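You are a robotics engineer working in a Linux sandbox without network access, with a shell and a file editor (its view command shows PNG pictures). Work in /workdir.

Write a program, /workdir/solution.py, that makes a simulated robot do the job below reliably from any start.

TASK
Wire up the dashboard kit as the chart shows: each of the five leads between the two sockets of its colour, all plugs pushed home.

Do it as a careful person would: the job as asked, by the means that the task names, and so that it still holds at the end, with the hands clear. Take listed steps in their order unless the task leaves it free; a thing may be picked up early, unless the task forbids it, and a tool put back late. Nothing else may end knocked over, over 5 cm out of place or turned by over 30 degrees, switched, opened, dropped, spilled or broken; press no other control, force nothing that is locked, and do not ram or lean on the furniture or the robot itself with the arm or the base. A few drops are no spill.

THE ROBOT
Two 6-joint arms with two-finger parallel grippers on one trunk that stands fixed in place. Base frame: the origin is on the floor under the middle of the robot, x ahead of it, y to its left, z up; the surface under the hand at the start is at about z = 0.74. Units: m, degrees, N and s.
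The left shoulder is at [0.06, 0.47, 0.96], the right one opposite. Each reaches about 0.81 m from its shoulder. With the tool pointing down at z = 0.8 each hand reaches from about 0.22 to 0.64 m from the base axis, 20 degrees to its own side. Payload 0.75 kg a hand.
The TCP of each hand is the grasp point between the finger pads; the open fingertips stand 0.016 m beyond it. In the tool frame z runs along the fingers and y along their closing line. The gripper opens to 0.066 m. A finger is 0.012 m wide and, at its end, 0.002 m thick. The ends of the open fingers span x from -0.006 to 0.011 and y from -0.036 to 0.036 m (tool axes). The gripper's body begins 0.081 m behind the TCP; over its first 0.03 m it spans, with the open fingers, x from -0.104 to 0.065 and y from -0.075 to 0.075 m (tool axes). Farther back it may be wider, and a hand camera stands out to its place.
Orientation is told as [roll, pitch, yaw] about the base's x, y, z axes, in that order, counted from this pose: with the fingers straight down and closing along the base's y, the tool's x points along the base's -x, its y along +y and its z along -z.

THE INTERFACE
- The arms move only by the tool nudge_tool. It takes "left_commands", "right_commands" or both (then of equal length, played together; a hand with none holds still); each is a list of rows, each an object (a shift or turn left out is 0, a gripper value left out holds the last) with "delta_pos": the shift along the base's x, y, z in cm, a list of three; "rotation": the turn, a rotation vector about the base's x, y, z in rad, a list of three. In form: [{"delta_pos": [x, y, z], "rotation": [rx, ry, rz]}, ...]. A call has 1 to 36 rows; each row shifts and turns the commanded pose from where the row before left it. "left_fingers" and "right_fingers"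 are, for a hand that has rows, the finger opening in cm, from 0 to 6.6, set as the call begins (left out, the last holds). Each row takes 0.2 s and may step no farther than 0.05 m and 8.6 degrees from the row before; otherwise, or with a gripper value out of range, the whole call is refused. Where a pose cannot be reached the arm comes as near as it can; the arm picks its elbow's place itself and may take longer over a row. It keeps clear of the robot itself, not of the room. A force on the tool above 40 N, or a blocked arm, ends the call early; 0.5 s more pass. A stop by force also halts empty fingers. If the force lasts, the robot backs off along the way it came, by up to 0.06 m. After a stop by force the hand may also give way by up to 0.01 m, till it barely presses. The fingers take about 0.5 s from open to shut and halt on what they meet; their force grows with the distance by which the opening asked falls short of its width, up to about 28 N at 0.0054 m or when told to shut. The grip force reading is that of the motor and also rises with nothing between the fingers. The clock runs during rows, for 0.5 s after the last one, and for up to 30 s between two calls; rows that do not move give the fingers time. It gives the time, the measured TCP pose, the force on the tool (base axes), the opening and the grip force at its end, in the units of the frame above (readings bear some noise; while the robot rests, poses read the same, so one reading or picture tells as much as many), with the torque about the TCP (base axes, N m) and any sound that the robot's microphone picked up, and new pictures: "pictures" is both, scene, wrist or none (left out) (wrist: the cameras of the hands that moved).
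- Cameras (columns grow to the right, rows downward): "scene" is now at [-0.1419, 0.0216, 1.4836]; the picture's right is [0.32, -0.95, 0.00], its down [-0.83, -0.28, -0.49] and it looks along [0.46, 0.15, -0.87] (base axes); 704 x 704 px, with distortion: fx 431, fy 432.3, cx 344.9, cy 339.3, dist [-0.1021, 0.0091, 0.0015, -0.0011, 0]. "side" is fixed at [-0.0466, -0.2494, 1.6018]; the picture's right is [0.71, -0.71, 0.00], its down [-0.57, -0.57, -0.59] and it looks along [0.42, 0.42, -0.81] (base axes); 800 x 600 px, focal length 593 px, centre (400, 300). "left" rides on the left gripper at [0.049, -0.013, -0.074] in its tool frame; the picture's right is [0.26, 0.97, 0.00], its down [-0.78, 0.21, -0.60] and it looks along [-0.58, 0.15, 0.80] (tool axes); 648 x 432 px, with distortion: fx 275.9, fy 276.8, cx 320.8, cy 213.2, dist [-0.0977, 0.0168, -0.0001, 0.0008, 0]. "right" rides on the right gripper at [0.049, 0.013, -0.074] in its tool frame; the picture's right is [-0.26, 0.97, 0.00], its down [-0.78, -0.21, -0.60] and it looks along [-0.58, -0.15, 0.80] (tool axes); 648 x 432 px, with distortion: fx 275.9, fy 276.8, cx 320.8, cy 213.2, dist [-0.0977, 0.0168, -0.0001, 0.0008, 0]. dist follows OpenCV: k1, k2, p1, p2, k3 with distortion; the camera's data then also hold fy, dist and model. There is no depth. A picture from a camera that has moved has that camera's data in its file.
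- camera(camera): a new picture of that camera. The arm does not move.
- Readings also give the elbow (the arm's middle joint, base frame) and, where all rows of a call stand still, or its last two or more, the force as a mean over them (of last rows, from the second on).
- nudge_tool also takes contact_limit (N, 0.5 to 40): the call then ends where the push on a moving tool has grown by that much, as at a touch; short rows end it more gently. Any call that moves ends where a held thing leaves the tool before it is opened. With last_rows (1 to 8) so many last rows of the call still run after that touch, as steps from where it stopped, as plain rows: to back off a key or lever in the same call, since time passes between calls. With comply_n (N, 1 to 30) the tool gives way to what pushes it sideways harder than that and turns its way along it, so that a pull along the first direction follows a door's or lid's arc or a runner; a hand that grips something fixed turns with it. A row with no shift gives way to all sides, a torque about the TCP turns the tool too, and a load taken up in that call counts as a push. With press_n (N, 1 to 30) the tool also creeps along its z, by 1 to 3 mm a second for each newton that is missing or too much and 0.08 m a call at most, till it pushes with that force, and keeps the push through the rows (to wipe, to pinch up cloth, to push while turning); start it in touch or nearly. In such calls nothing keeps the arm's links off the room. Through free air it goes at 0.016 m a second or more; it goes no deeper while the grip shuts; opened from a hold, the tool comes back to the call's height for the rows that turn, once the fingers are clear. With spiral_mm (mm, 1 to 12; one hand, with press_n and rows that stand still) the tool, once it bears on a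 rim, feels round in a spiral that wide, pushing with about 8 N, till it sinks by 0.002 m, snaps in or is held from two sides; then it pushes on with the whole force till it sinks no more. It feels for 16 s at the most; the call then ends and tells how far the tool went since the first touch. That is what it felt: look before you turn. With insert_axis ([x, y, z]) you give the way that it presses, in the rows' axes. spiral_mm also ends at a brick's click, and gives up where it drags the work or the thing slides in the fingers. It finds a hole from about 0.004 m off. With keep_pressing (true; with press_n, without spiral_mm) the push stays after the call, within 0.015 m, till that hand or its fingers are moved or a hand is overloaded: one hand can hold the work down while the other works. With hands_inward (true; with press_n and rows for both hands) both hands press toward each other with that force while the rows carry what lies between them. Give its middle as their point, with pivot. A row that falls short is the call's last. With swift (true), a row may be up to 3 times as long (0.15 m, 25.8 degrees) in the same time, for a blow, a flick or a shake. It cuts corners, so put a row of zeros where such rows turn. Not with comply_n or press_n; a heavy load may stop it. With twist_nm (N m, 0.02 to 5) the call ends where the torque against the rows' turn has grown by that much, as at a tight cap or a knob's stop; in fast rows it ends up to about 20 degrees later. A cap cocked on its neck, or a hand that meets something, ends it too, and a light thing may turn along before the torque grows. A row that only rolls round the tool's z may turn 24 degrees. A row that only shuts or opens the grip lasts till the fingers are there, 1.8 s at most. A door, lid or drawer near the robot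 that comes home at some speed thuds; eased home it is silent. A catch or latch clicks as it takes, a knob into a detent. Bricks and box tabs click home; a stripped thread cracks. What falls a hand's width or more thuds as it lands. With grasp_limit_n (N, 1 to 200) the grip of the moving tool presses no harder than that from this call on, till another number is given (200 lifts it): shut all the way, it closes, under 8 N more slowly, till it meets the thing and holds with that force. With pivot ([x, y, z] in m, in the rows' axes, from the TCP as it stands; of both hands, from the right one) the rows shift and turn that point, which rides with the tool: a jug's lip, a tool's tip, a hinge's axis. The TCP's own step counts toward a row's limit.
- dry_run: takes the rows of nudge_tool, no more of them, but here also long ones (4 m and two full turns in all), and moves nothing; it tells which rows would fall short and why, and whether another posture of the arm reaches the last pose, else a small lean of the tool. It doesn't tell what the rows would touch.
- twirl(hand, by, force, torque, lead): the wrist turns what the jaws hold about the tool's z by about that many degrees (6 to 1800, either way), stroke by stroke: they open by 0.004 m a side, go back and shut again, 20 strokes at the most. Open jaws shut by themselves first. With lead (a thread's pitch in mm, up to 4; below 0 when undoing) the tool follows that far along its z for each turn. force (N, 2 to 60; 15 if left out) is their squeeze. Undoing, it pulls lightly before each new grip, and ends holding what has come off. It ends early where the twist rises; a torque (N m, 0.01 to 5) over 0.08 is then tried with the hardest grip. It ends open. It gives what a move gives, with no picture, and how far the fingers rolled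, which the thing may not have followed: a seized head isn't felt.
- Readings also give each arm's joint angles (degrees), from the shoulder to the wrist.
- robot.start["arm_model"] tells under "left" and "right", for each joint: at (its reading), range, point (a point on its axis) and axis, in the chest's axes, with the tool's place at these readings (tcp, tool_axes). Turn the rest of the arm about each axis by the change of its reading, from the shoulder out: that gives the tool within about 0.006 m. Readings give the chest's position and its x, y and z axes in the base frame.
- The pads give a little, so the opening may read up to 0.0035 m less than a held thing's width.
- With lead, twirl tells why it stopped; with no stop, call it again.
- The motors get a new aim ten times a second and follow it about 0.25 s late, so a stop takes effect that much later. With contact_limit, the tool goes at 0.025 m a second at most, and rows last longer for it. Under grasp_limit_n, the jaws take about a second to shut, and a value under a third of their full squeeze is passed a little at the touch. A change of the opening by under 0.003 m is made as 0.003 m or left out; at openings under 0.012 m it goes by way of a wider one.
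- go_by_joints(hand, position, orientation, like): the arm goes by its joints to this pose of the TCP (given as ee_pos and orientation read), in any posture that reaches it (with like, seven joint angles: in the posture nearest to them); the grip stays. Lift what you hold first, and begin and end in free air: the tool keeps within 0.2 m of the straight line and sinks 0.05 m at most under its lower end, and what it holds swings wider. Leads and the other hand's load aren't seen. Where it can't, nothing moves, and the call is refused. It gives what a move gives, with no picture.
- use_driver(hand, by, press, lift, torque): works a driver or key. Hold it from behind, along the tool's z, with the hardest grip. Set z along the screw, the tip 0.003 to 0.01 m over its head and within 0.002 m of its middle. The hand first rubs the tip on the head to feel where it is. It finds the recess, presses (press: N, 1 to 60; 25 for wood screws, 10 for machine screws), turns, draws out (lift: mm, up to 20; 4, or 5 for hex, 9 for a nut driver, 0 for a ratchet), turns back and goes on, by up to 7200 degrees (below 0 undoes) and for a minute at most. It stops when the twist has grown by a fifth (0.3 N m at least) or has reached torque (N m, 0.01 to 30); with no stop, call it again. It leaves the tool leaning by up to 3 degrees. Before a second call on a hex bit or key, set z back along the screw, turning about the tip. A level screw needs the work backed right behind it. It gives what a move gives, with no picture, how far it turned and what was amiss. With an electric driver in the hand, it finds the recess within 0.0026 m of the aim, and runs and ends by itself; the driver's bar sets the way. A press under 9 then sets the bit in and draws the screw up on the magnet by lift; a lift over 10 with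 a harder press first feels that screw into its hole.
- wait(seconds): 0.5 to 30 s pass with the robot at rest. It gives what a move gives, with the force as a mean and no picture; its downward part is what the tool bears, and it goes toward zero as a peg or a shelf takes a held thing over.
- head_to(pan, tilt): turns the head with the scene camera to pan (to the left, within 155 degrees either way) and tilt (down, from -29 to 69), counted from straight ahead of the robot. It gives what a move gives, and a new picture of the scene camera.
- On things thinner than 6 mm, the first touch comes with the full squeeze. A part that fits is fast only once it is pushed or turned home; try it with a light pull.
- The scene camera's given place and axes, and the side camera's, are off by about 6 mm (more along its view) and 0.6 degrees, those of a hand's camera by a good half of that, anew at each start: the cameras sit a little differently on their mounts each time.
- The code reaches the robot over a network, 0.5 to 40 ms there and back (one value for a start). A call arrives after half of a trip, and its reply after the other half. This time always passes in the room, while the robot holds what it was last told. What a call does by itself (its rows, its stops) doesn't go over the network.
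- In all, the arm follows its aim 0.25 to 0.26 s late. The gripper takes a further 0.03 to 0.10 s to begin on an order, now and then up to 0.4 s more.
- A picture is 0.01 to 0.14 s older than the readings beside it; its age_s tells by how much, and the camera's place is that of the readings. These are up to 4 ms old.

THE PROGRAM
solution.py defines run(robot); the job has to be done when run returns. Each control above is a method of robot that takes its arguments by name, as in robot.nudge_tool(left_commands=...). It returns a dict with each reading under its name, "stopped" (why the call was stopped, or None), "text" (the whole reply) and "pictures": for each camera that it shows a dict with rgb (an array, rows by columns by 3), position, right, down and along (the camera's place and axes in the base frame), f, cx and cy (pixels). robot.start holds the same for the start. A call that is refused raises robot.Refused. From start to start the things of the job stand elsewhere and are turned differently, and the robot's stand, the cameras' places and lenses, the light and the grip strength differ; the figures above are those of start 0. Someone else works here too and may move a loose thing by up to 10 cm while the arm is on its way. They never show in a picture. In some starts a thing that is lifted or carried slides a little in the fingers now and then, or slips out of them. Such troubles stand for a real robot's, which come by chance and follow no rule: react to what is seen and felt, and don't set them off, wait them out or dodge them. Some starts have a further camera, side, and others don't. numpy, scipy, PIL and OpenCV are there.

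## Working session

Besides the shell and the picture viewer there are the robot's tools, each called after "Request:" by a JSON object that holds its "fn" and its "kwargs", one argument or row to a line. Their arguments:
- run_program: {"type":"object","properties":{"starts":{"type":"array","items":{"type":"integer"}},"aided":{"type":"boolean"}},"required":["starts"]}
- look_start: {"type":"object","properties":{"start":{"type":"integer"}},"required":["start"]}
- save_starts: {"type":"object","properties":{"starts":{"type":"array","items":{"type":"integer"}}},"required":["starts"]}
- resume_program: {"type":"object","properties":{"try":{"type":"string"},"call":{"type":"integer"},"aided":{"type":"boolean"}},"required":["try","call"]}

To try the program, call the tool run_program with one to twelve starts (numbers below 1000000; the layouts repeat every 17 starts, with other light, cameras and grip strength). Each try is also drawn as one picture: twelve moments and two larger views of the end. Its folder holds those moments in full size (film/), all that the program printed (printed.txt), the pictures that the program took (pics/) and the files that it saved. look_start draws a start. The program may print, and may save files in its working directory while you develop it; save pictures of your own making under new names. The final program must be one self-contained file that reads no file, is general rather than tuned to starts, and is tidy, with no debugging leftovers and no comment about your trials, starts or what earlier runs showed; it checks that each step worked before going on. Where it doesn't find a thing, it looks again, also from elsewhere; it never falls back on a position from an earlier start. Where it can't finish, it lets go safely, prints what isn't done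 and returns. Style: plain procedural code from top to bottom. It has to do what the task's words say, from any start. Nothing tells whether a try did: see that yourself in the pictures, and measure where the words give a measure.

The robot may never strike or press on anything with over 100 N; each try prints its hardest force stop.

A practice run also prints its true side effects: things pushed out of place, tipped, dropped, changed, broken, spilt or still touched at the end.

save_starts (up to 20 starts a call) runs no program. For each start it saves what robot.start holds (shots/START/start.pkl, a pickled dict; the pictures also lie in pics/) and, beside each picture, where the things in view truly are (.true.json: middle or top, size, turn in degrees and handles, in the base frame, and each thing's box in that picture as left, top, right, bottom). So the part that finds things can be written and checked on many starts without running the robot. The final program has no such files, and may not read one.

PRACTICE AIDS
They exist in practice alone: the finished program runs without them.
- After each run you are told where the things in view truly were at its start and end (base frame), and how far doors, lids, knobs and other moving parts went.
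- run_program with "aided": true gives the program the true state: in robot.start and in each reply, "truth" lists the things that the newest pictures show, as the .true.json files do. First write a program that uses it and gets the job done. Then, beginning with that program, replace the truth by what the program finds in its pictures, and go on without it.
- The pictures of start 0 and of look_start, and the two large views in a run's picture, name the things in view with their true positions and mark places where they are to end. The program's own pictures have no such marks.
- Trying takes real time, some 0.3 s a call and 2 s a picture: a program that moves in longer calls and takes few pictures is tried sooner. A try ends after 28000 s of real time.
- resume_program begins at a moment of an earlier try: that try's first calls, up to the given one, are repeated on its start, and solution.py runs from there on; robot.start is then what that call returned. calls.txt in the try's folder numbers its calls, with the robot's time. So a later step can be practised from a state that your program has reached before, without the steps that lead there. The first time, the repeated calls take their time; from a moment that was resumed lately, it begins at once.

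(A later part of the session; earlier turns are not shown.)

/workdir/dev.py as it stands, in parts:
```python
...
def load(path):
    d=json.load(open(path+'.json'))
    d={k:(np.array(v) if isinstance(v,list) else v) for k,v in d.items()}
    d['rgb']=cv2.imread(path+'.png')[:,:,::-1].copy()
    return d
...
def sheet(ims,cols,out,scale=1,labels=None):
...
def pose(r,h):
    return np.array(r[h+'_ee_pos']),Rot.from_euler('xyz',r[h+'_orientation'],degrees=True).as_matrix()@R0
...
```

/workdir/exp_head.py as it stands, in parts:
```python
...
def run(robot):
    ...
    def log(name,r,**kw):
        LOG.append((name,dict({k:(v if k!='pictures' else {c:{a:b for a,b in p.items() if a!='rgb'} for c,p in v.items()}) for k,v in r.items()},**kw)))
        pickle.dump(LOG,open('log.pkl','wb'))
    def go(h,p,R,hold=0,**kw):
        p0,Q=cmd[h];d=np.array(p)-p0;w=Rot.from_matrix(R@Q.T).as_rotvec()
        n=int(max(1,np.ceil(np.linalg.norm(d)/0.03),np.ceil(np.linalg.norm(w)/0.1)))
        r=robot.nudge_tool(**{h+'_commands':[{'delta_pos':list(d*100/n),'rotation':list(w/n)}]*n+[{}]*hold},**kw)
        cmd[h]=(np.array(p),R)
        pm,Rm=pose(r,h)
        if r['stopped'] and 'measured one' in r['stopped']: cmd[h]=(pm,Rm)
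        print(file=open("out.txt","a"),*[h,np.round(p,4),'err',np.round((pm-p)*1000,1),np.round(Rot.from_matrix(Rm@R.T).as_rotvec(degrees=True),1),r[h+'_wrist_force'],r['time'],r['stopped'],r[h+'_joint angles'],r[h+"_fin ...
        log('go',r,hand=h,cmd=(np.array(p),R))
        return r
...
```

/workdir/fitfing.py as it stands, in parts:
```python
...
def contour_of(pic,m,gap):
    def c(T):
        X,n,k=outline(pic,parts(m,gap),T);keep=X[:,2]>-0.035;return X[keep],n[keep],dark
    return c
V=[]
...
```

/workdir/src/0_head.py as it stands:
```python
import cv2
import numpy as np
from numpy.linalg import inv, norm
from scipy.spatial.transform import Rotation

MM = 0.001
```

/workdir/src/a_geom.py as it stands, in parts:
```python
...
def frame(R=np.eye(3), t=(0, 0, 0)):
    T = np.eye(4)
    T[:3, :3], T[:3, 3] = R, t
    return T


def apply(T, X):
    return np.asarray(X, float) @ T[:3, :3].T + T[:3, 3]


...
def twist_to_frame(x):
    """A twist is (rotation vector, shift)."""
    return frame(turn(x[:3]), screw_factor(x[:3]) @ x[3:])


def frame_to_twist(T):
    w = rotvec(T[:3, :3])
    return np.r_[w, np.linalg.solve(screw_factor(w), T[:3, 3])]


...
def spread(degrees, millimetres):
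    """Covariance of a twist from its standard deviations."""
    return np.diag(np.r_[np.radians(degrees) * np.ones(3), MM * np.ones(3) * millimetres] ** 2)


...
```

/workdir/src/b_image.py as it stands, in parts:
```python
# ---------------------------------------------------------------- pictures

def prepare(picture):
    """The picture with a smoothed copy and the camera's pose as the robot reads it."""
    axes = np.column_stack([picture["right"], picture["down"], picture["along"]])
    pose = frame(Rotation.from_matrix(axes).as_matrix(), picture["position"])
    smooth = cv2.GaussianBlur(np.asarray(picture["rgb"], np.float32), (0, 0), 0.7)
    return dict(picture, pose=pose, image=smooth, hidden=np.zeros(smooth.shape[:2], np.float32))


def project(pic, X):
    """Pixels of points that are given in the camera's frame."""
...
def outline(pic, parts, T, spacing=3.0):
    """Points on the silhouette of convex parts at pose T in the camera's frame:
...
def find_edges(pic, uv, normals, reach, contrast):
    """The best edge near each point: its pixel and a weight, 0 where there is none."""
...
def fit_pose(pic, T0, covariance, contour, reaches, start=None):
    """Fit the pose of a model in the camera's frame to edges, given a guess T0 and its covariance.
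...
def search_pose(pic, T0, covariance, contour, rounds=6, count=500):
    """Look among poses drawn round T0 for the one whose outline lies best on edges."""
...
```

View /workdir/tmp/a.png

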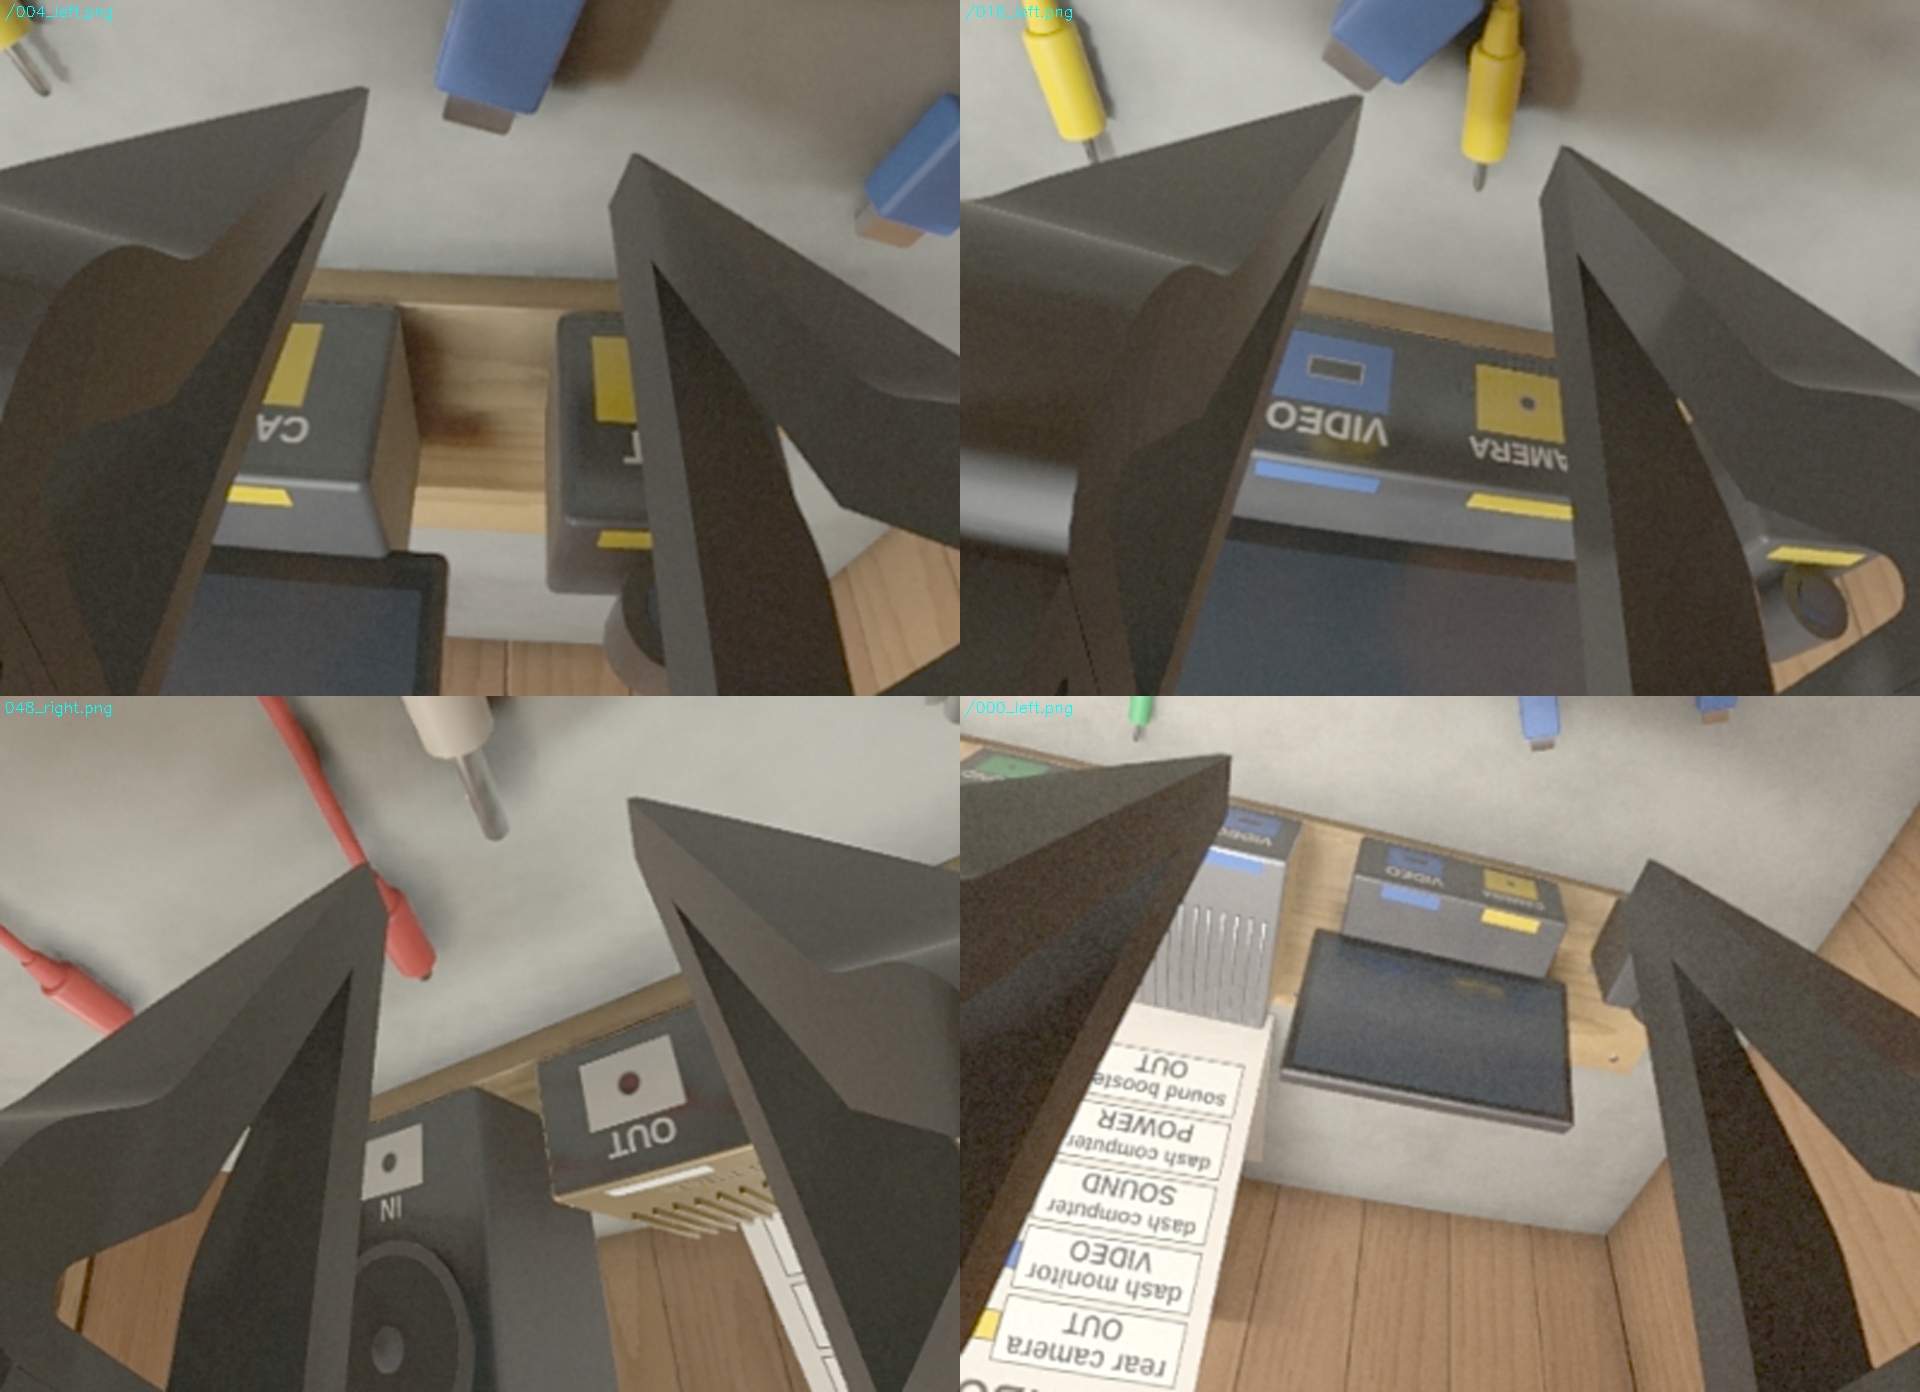

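```bash
cd /workdir && cat > viz.py <<'E'
import numpy as np, cv2, dev
def canvas(pic,box=None,s=2,gamma=.6):
    i=((np.asarray(pic['rgb'])/255.)**gamma*255).astype(np.uint8)
    if box is None: box=(0,0,i.shape[1],i.shape[0])
    x0,y0,x1,y1=[int(v) for v in box]
    M=np.array([[s,0,-(x0-.5)*s-.5],[0,s,-(y0-.5)*s-.5]],float)
    im=cv2.warpAffine(i,M,(int((x1-x0)*s),int((y1-y0)*s)),flags=cv2.INTER_CUBIC)
    def dots(uv,c=(0,255,0),r=1):
        c=np.broadcast_to(np.array(c),(len(uv),3))
        for p,k in zip(uv,c):
            q=M[:,:2]@p+M[:,2]
            if abs(q).max()<5000: cv2.circle(im,(int(q[0]*16),int(q[1]*16)),int(r*16),tuple(int(v) for v in k),-1,cv2.LINE_AA,4)
    return im,dots
def rg(m): 
    m=np.clip(m,0,1)[:,None];return (1-m)*[255,0,0]+m*[0,255,0]
E
cat > t1.py <<'E'
src=open('fitfing.py').read().split('for it in range(4)')[0];exec(src)
import viz
ims=[]
for v in V[:6]+V[-14::3]+V[-1:]:
    c=contour_of(v['pic'],m,v['gap']);T=search_pose(v['pic'],v['T0'],cov,c)
    T,_,X,mt=fit_pose(v['pic'],v['T0'],cov,c,(4,3,2),T)
    im,dots=viz.canvas(v['pic'],(120,110,520,400),1.5)
    dots(project(v['pic'],apply(T,X)),viz.rg(mt));ims.append(im);print(v['key'],v['gap'],frame_to_twist(inv(v['T0'])@T)*[57,57,57,1e3,1e3,1e3],mt.mean())
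dev.sheet(ims,3,'tmp/a.png')
E
python t1.py
```

```text
(0, 'left') 0.0659 [-0.7   1.   -0.25  1.87  0.81 -2.24] 0.6455965137559131
(0, 'right') 0.0659 [-0.09  0.78 -0.08  3.95  0.91  0.31] 0.6446690839910996
(1, 'left') 0.0659 [-0.16  1.13 -0.26  3.53 -0.22  0.41] 0.6471906023939571
(1, 'right') 0.0659 [ 0.72  0.88  0.37 -2.27 -3.06  7.25] 0.707553502447167
(2, 'left') 0.0659 [-0.43  1.03 -0.02  2.7  -0.97  0.57] 0.6126011791872429
(2, 'right') 0.0659 [-0.09  0.96  0.02  3.39  0.98 -0.64] 0.6490080073228359
(11, 'left') 0.04 [-1.05  0.82 -1.08  0.93  0.27 -1.67] 0.5831185303023941
(11, 'left') 0.04 [-0.97  0.91 -1.09  1.19  0.29 -1.44] 0.48471729778837064
(11, 'left') 0.04 [-1.04  0.89 -0.9   1.71  0.43 -2.15] 0.4812111334142629
(11, 'right') 0.0128 [ 0.51 -0.22 -0.6   1.37  3.49 -7.66] 0.5123166838063437
(11, 'right') 0.0104 [ 0.69 -0.43 -0.13  1.22  3.61 -7.82] 0.47978107137461273
(11, 'right') 0.0304 [ 0.5  -0.07  0.02 -1.4   2.84 -2.22] 0.5033858999035383
```

View /workdir/tmp/a.png

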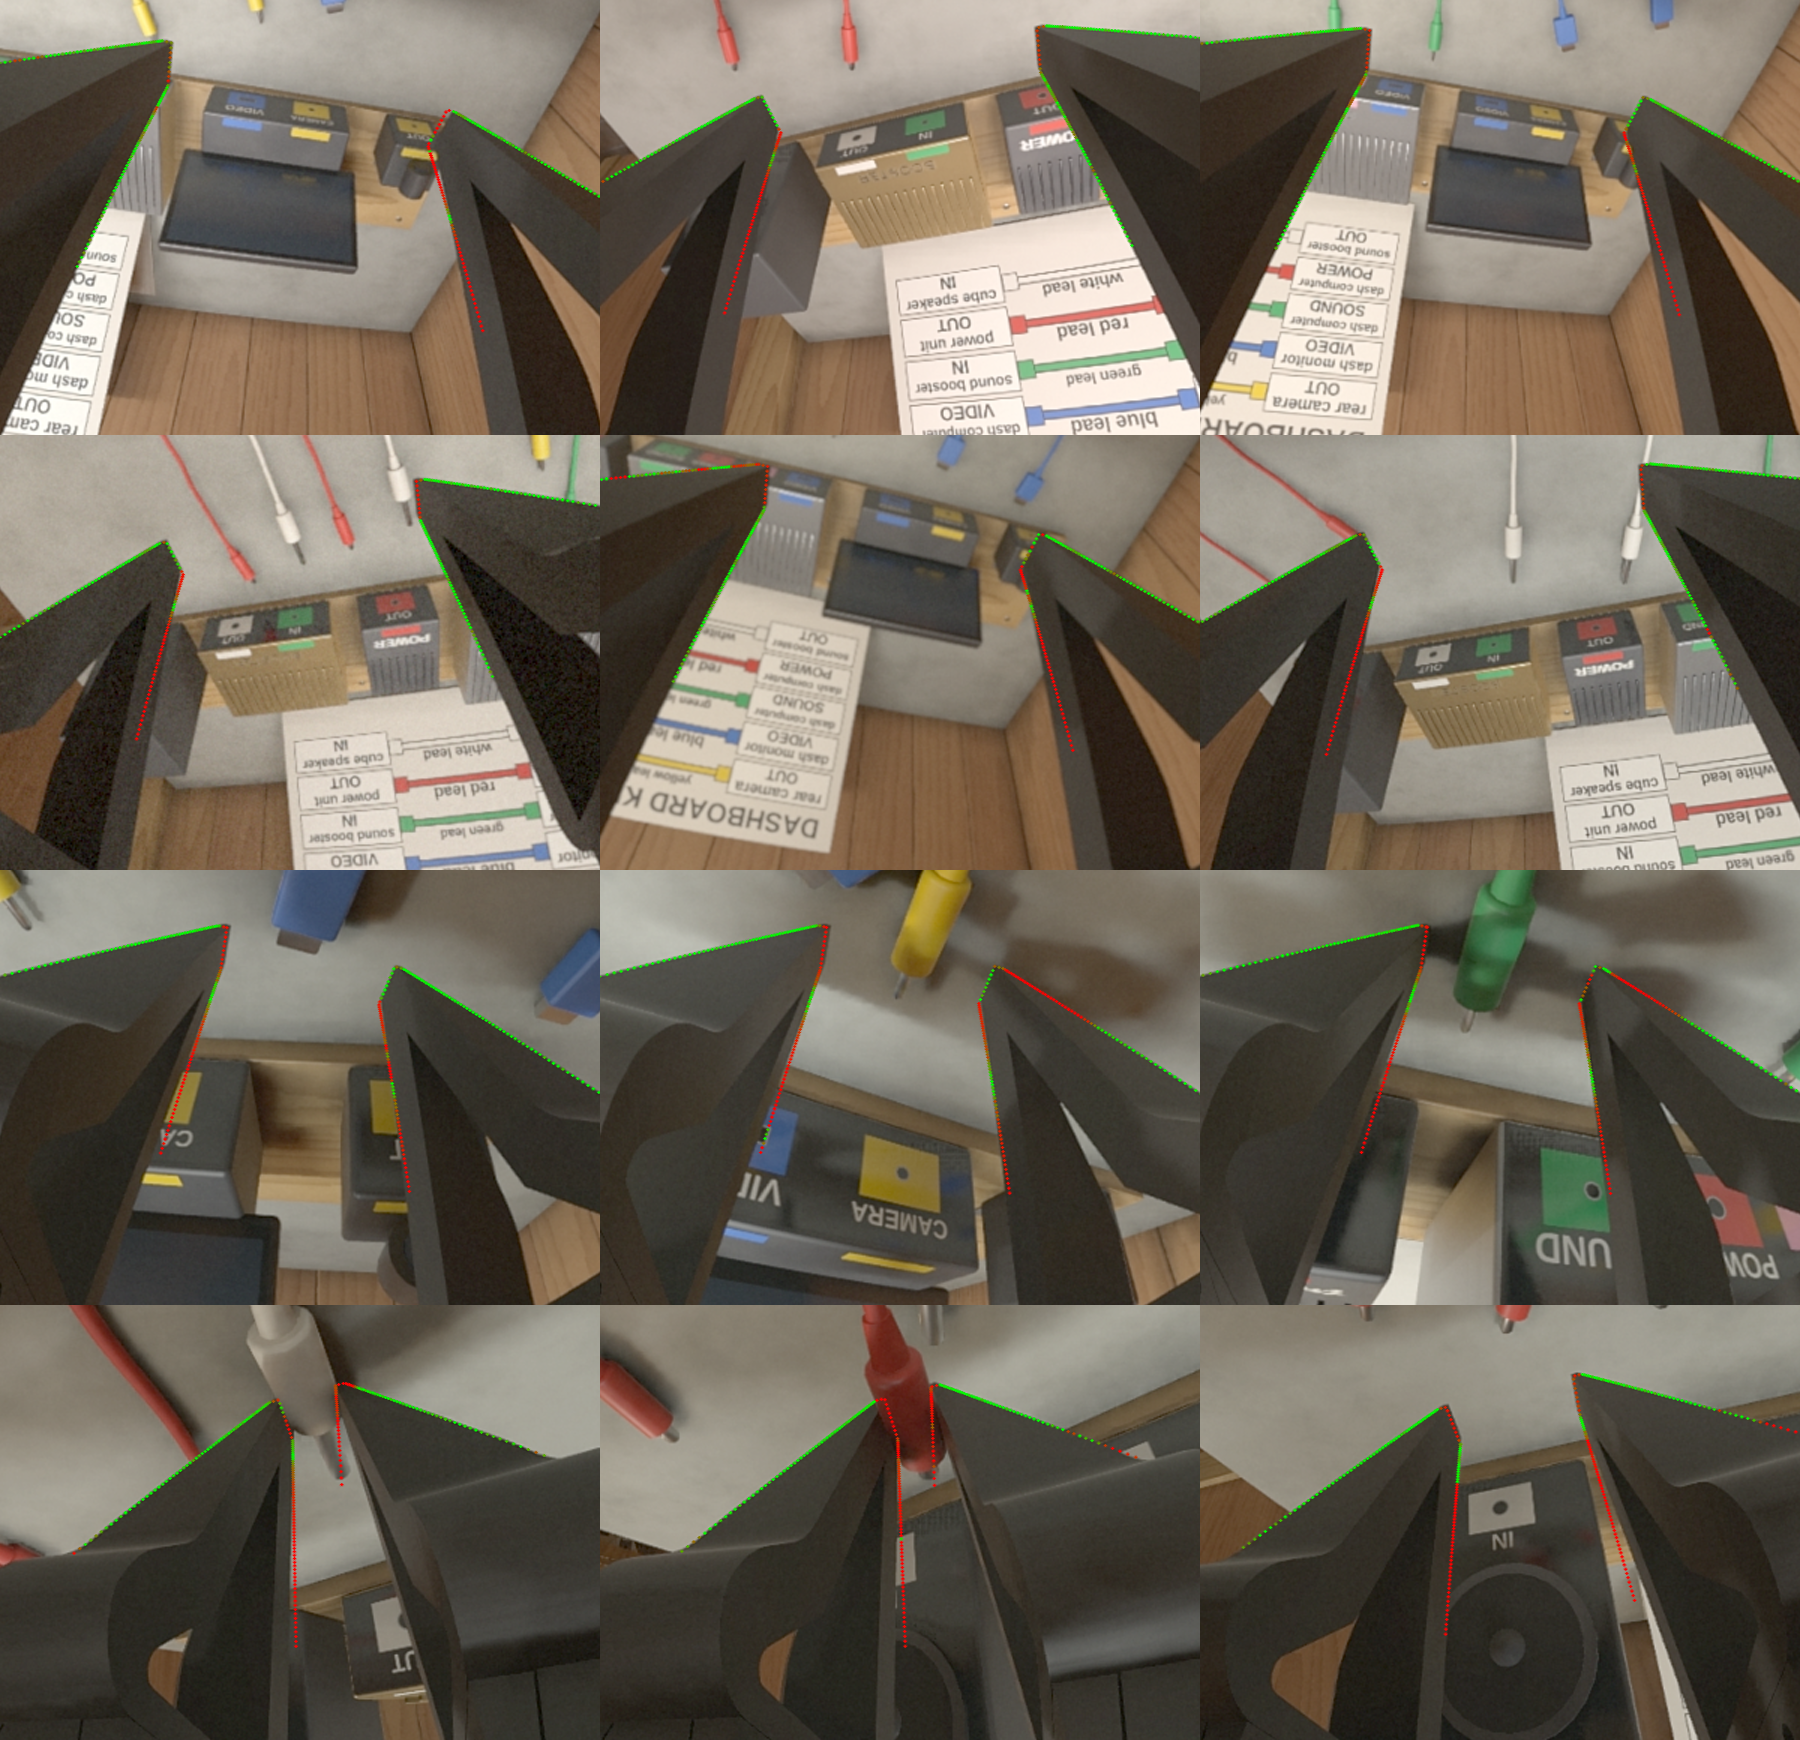

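```bash
cd /workdir && cat > fitfing.py <<'E'
import dev,glob,pickle,viz
exec(''.join(open('src/'+f).read() for f in('0_head.py','a_geom.py','b_image.py')))
np.set_printoptions(precision=2,suppress=True,linewidth=200)
def parts(m,gap): w=m.reshape(-1,3)*MM+[0,gap/2,0];return [w,w*[1,-1,1]]
def dark(a,b):
    a,b=a.max(-1),b.max(-1);return 6*np.log((b+15)/(a+15))*(a<130)
def contour_of(pic,m,gap):
    def c(T):
        X,n,k=outline(pic,parts(m,gap),T);keep=X[:,2]>-0.035;return X[keep],n[keep],dark
    return c
V=[]
def add(r,h,f,key):
    pic=prepare(dev.load(f));P,R=dev.pose(r,h);V.append(dict(pic=pic,gap=r[h+'_finger_gap'],T0=inv(pic['pose'])@frame(R,P),key=(key,h)))
for s in range(17):
    r=pickle.load(open(f'shots/{s}/start.pkl','rb'))
    for h in('left','right'): add(r,h,f'shots/{s}/pics/000_{h}',s)
for run in ('004','005'):
  L=pickle.load(open(f'runs/{run}_start11/log.pkl','rb'))
  for h in('left','right'):
    fs=sorted(glob.glob(f'runs/{run}_start11/pics/*_{h}.png'));rs=[r for n,r in L if h in r.get('pictures',{})]
    if len(fs)!=len(rs): print('skip',run,h);continue
    for f,r in list(zip(fs,rs))[1::2]:
        if r[h+'_finger_gap']>.025: add(r,h,f[:-4],11)
m0=np.array([[7,1.2,15.5],[7,0,15.5],[-4,0,15.5],[-9,1.5,-62],[25,1.5,-48],[20.5,21.5,-40],[-9,18,-62]]).ravel().astype(float)
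sm=np.array([[3,1,1],[3,1,1],[3,1,1],[5,3,.01],[1,1,.01],[5,5,.01],[.01,.01,.01]]).ravel()
m=m0.copy();n_=len(m);SG=np.array([.006,.006,.006,.002,.002,.002])
cov=spread(.4,3)
from scipy.optimize import nnls
keys=sorted({v['key'] for v in V});z=np.r_[m,np.zeros(6*len(keys))]
for it in range(6):
    for v in V:
        c=contour_of(v['pic'],m,v['gap'])
        if it<1: v['T']=fit_pose(v['pic'],v['T0'],cov,c,(4,3),search_pose(v['pic'],v['T0'],cov,c))[0]
        else: v['T']=v['T0']@twist_to_frame(z[n_:].reshape(-1,6)[keys.index(v['key'])]*SG)
    obs=[]
    for v in V:
        X,n,k=outline(v['pic'],parts(m,v['gap']),v['T']);kp=X[:,2]>-.035;X,n,k=X[kp],n[kp],k[kp]
        e,w=find_edges(v['pic'],project(v['pic'],apply(v['T'],X)),n,5 if it<2 else 3,dark)
        W=np.array([nnls(np.r_[parts(m,v['gap'])[kk].T*1000,np.ones((1,n_//3))*100],np.r_[x*1000,100])[0] for x,kk in zip(X,k)])
        obs.append((W,k,e,n,w))
    def res(z,raw=False):
        out=[]
        for v,(W,k,e,n,w) in zip(V,obs):
            P=np.array(parts(z[:n_],v['gap']));X=np.einsum('ij,ijk->ik',W,P[k]);x=z[n_:].reshape(-1,6)[keys.index(v['key'])]
            out.append(((project(v['pic'],apply(v['T0']@twist_to_frame(x*SG),X))-e)*n).sum(1))
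        return np.concatenate(out)
    w=np.concatenate([o[4] for o in obs])
    if it==0: z=np.r_[m,np.concatenate([np.mean([frame_to_twist(inv(v['T0'])@v['T']) for v in V if v['key']==k],0)/SG for k in keys])]
    r=res(z);Jm=np.stack([(res(z+1e-4*e)-r)/1e-4 for e in np.eye(len(z))],1);Pi=np.diag(np.r_[1/sm**2,np.ones(len(z)-n_)]);z0=np.r_[m0,np.zeros(len(z)-n_)];d=0*z
    for j in range(15):
        sc=max(.5,2*.7**it);ww=w/(1+((r+Jm@d)/sc)**2)/sc**2/3
        d=-np.linalg.solve((Jm.T*ww)@Jm+Pi,(Jm.T*ww)@r+Pi@(z-z0))
    z=z+d;m=z[:n_];x=z[n_:].reshape(-1,6)*SG*[57,57,57,1e3,1e3,1e3];print(np.median(abs(res(z))[w>.8]),x.mean(0),x.std(0))
print(m.reshape(-1,3))
ims=[]
for v in V[:6]+V[-14::3]+V[-1:]:
    T,_,X,mt=fit_pose(v['pic'],v['T0'],cov,contour_of(v['pic'],m,v['gap']),(3,2),v['T'])
    im,dots=viz.canvas(v['pic'],(120,110,520,400),1.2)
    dots(project(v['pic'],apply(T,X)),viz.rg(mt));ims.append(im);print(v['key'],v['gap'],frame_to_twist(inv(v['T0'])@T)*[57,57,57,1e3,1e3,1e3],mt.mean())
dev.sheet(ims[3:],3,'tmp/a.png')
E
python fitfing.py
```

```text
0.25853523374620724 [-0.04  0.   -0.02 -0.03  0.04  0.55] [0.13 0.1  0.22 2.89 1.93 3.07]
0.18532324569572142 [ 0.01  0.    0.03 -0.06  0.09  0.43] [0.14 0.12 0.24 2.98 1.93 3.42]
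0.17201839758286086 [ 0.03  0.    0.05 -0.06  0.09  0.49] [0.18 0.13 0.27 3.   1.93 3.5 ]
0.16599785435000816 [ 0.05  0.    0.05 -0.07  0.09  0.53] [0.21 0.14 0.29 3.01 1.93 3.53]
0.16108688001344462 [ 0.05  0.    0.06 -0.07  0.09  0.56] [0.23 0.15 0.31 3.01 1.93 3.55]
0.16123182324125995 [ 0.05  0.    0.06 -0.07  0.09  0.58] [0.23 0.15 0.31 3.01 1.93 3.55]
[[  6.95   2.34  18.31]
 [  8.16  -0.02  16.19]
 [ -1.75  -0.09  16.09]
 [-30.67   8.   -62.  ]
 [ 25.     1.5  -48.  ]
 [ 18.86  27.16 -40.  ]
 [ -9.    18.   -62.  ]]
(0, 'left') 0.0659 [-0.05  0.03  0.18  2.04  1.59 -5.41] 0.8415694499301147
(0, 'right') 0.0659 [-0.15 -0.36  0.    3.31  0.66 -0.36] 0.7626917766538419
(1, 'left') 0.0659 [ 0.03  0.04 -0.28  3.01  0.11 -0.6 ] 0.8616713578647056
(1, 'right') 0.0659 [ 0.05 -0.01  0.08 -3.   -3.77  6.86] 0.8438750338309988
(2, 'left') 0.0659 [-0.35 -0.08 -0.09  2.16 -0.66 -0.47] 0.7832532923227339
(2, 'right') 0.0659 [ 0.19 -0.03  0.31  2.69  0.83 -1.17] 0.820677475200233
(11, 'left') 0.04 [ 0.18  0.07 -0.25 -0.09  1.13 -1.89] 0.7986888843378436
(11, 'left') 0.04 [ 0.28  0.12 -0.07  0.47  1.28 -1.84] 0.6851800410107927
(11, 'right') 0.04 [-0.18 -0.33 -0.06 -2.87  2.41 -0.77] 0.7433817024741717
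(11, 'right') 0.0397 [-0.22 -0.26  0.01 -3.42  2.48 -0.76] 0.6996945869204207
(11, 'left') 0.0294 [ 0.24  0.19 -0.13  0.27  1.18 -2.19] 0.5053223869237323
(11, 'right') 0.0296 [-0.18 -0.31  0.27 -2.99  2.82 -0.41] 0.3738510775924378
```

View /workdir/tmp/a.png

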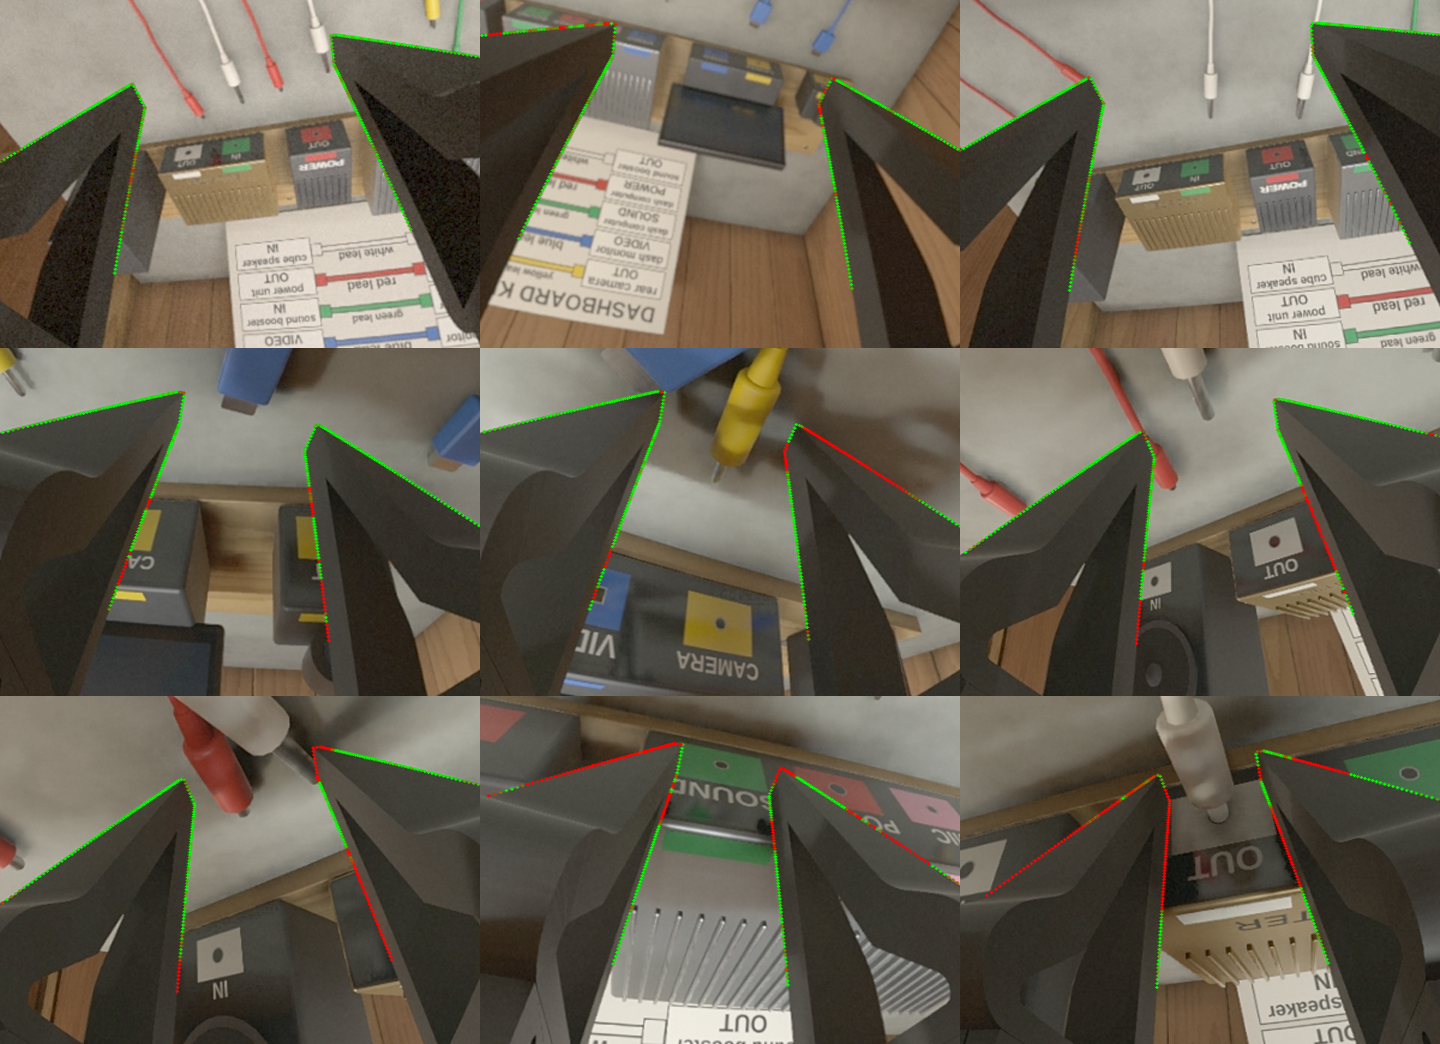

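```bash
cd /workdir && python - <<'E'
import pickle,numpy as np
np.set_printoptions(precision=3,suppress=True,linewidth=200)
s=pickle.load(open('shots/0/start.pkl','rb'))
for k,v in s['arm_model']['left'].items(): print(k,np.array(v).tolist())
print(s['arm_model']['right']['range'], s['arm_model'].keys())
print([k for k in s.keys()])
import json,glob
T=[]
for f in sorted(glob.glob('shots/*/pics/000_scene.true.json')):
    d=json.load(open(f))
    d=d if isinstance(d,list) else d.get('things',d)
    T+=[t for t in d if 'plug' in t['name']]
print(T[0]);print(T[5])
for c in 'yellow blue green red white'.split():
    print(c,sorted({(t.get('tilt')) for t in T if c in t['name']}))
E
cat runs/003_start0/out.txt 2>/dev/null | cut -c1-120 | head -50; ls runs/003_start0
```

```text
at [9.32, -10.28, 0.0, 106.16, -0.1, 84.69, 9.26]
range [[-175.0, 175.0], [-104.0, 70.0], [0.0, 0.0], [2.0, 178.0], [-175.0, 175.0], [-105.0, 126.0], [-175.0, 175.0]]
point [[0.06, 0.47, -0.048], [0.06, 0.47, 0.0], [0.06, 0.47, 0.0], [0.065, 0.4692, 0.3058], [0.2613, 0.437, 0.2853], [0.3595, 0.4209, 0.2751], [0.3584, 0.4212, 0.1703]]
axis [[0.0, 0.0, -1.0], [0.1619, 0.9868, 0.0], [0.0, 0.0, 0.0], [0.1619, 0.9868, 0.0], [-0.9816, 0.161, 0.1024], [0.1621, 0.9868, 0.0017], [0.0096, -0.0033, 0.9999]]
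slides [False, False, False, False, False, False, False]
tcp [0.3576, 0.4215, 0.0753]
tool_axes [[-1.0, 0.0004, 0.0088], [0.0004, 1.0, 0.0033], [-0.0088, 0.0033, -1.0]]
[[-175.0, 175.0], [-104.0, 70.0], [0.0, 0.0], [2.0, 178.0], [-175.0, 175.0], [-105.0, 126.0], [-175.0, 175.0]] dict_keys(['left', 'right'])
['stopped', 'text', 'time', 'left_ee_pos', 'left_orientation', 'left_wrist_force', 'left_ft_torque', 'left_finger_gap', 'left_grip_force', 'left_joint angles', 'left_elbow', 'right_ee_pos', 'right_orientation', 'right_wrist_force', 'right_ft_torque', 'right_finger_gap', 'right_grip_force', 'right_joint angles', 'right_elbow', 'chest position', 'chest axes', 'head pan, tilt', 'pictures', 'arm_model']
{'name': 'yellow lead plug', 'centre': [0.411, 0.387, 0.746], 'size': [0.012, 0.012, 0.052], 'yaw': -68.0, 'tilt': 90, 'foot_top_z': [0.74, 0.752], 'box': [263, 241, 269, 258]}
{'name': 'green lead plug', 'centre': [0.409, 0.107, 0.746], 'size': [0.012, 0.012, 0.052], 'yaw': -81.0, 'tilt': 90, 'foot_top_z': [0.74, 0.752], 'box': [383, 272, 390, 292]}
yellow [90]
blue [90]
green [89, 90]
red [90]
white [88, 90]
calls.txt
film
film.png
log.pkl
pics
printed.txt
solution.py
```

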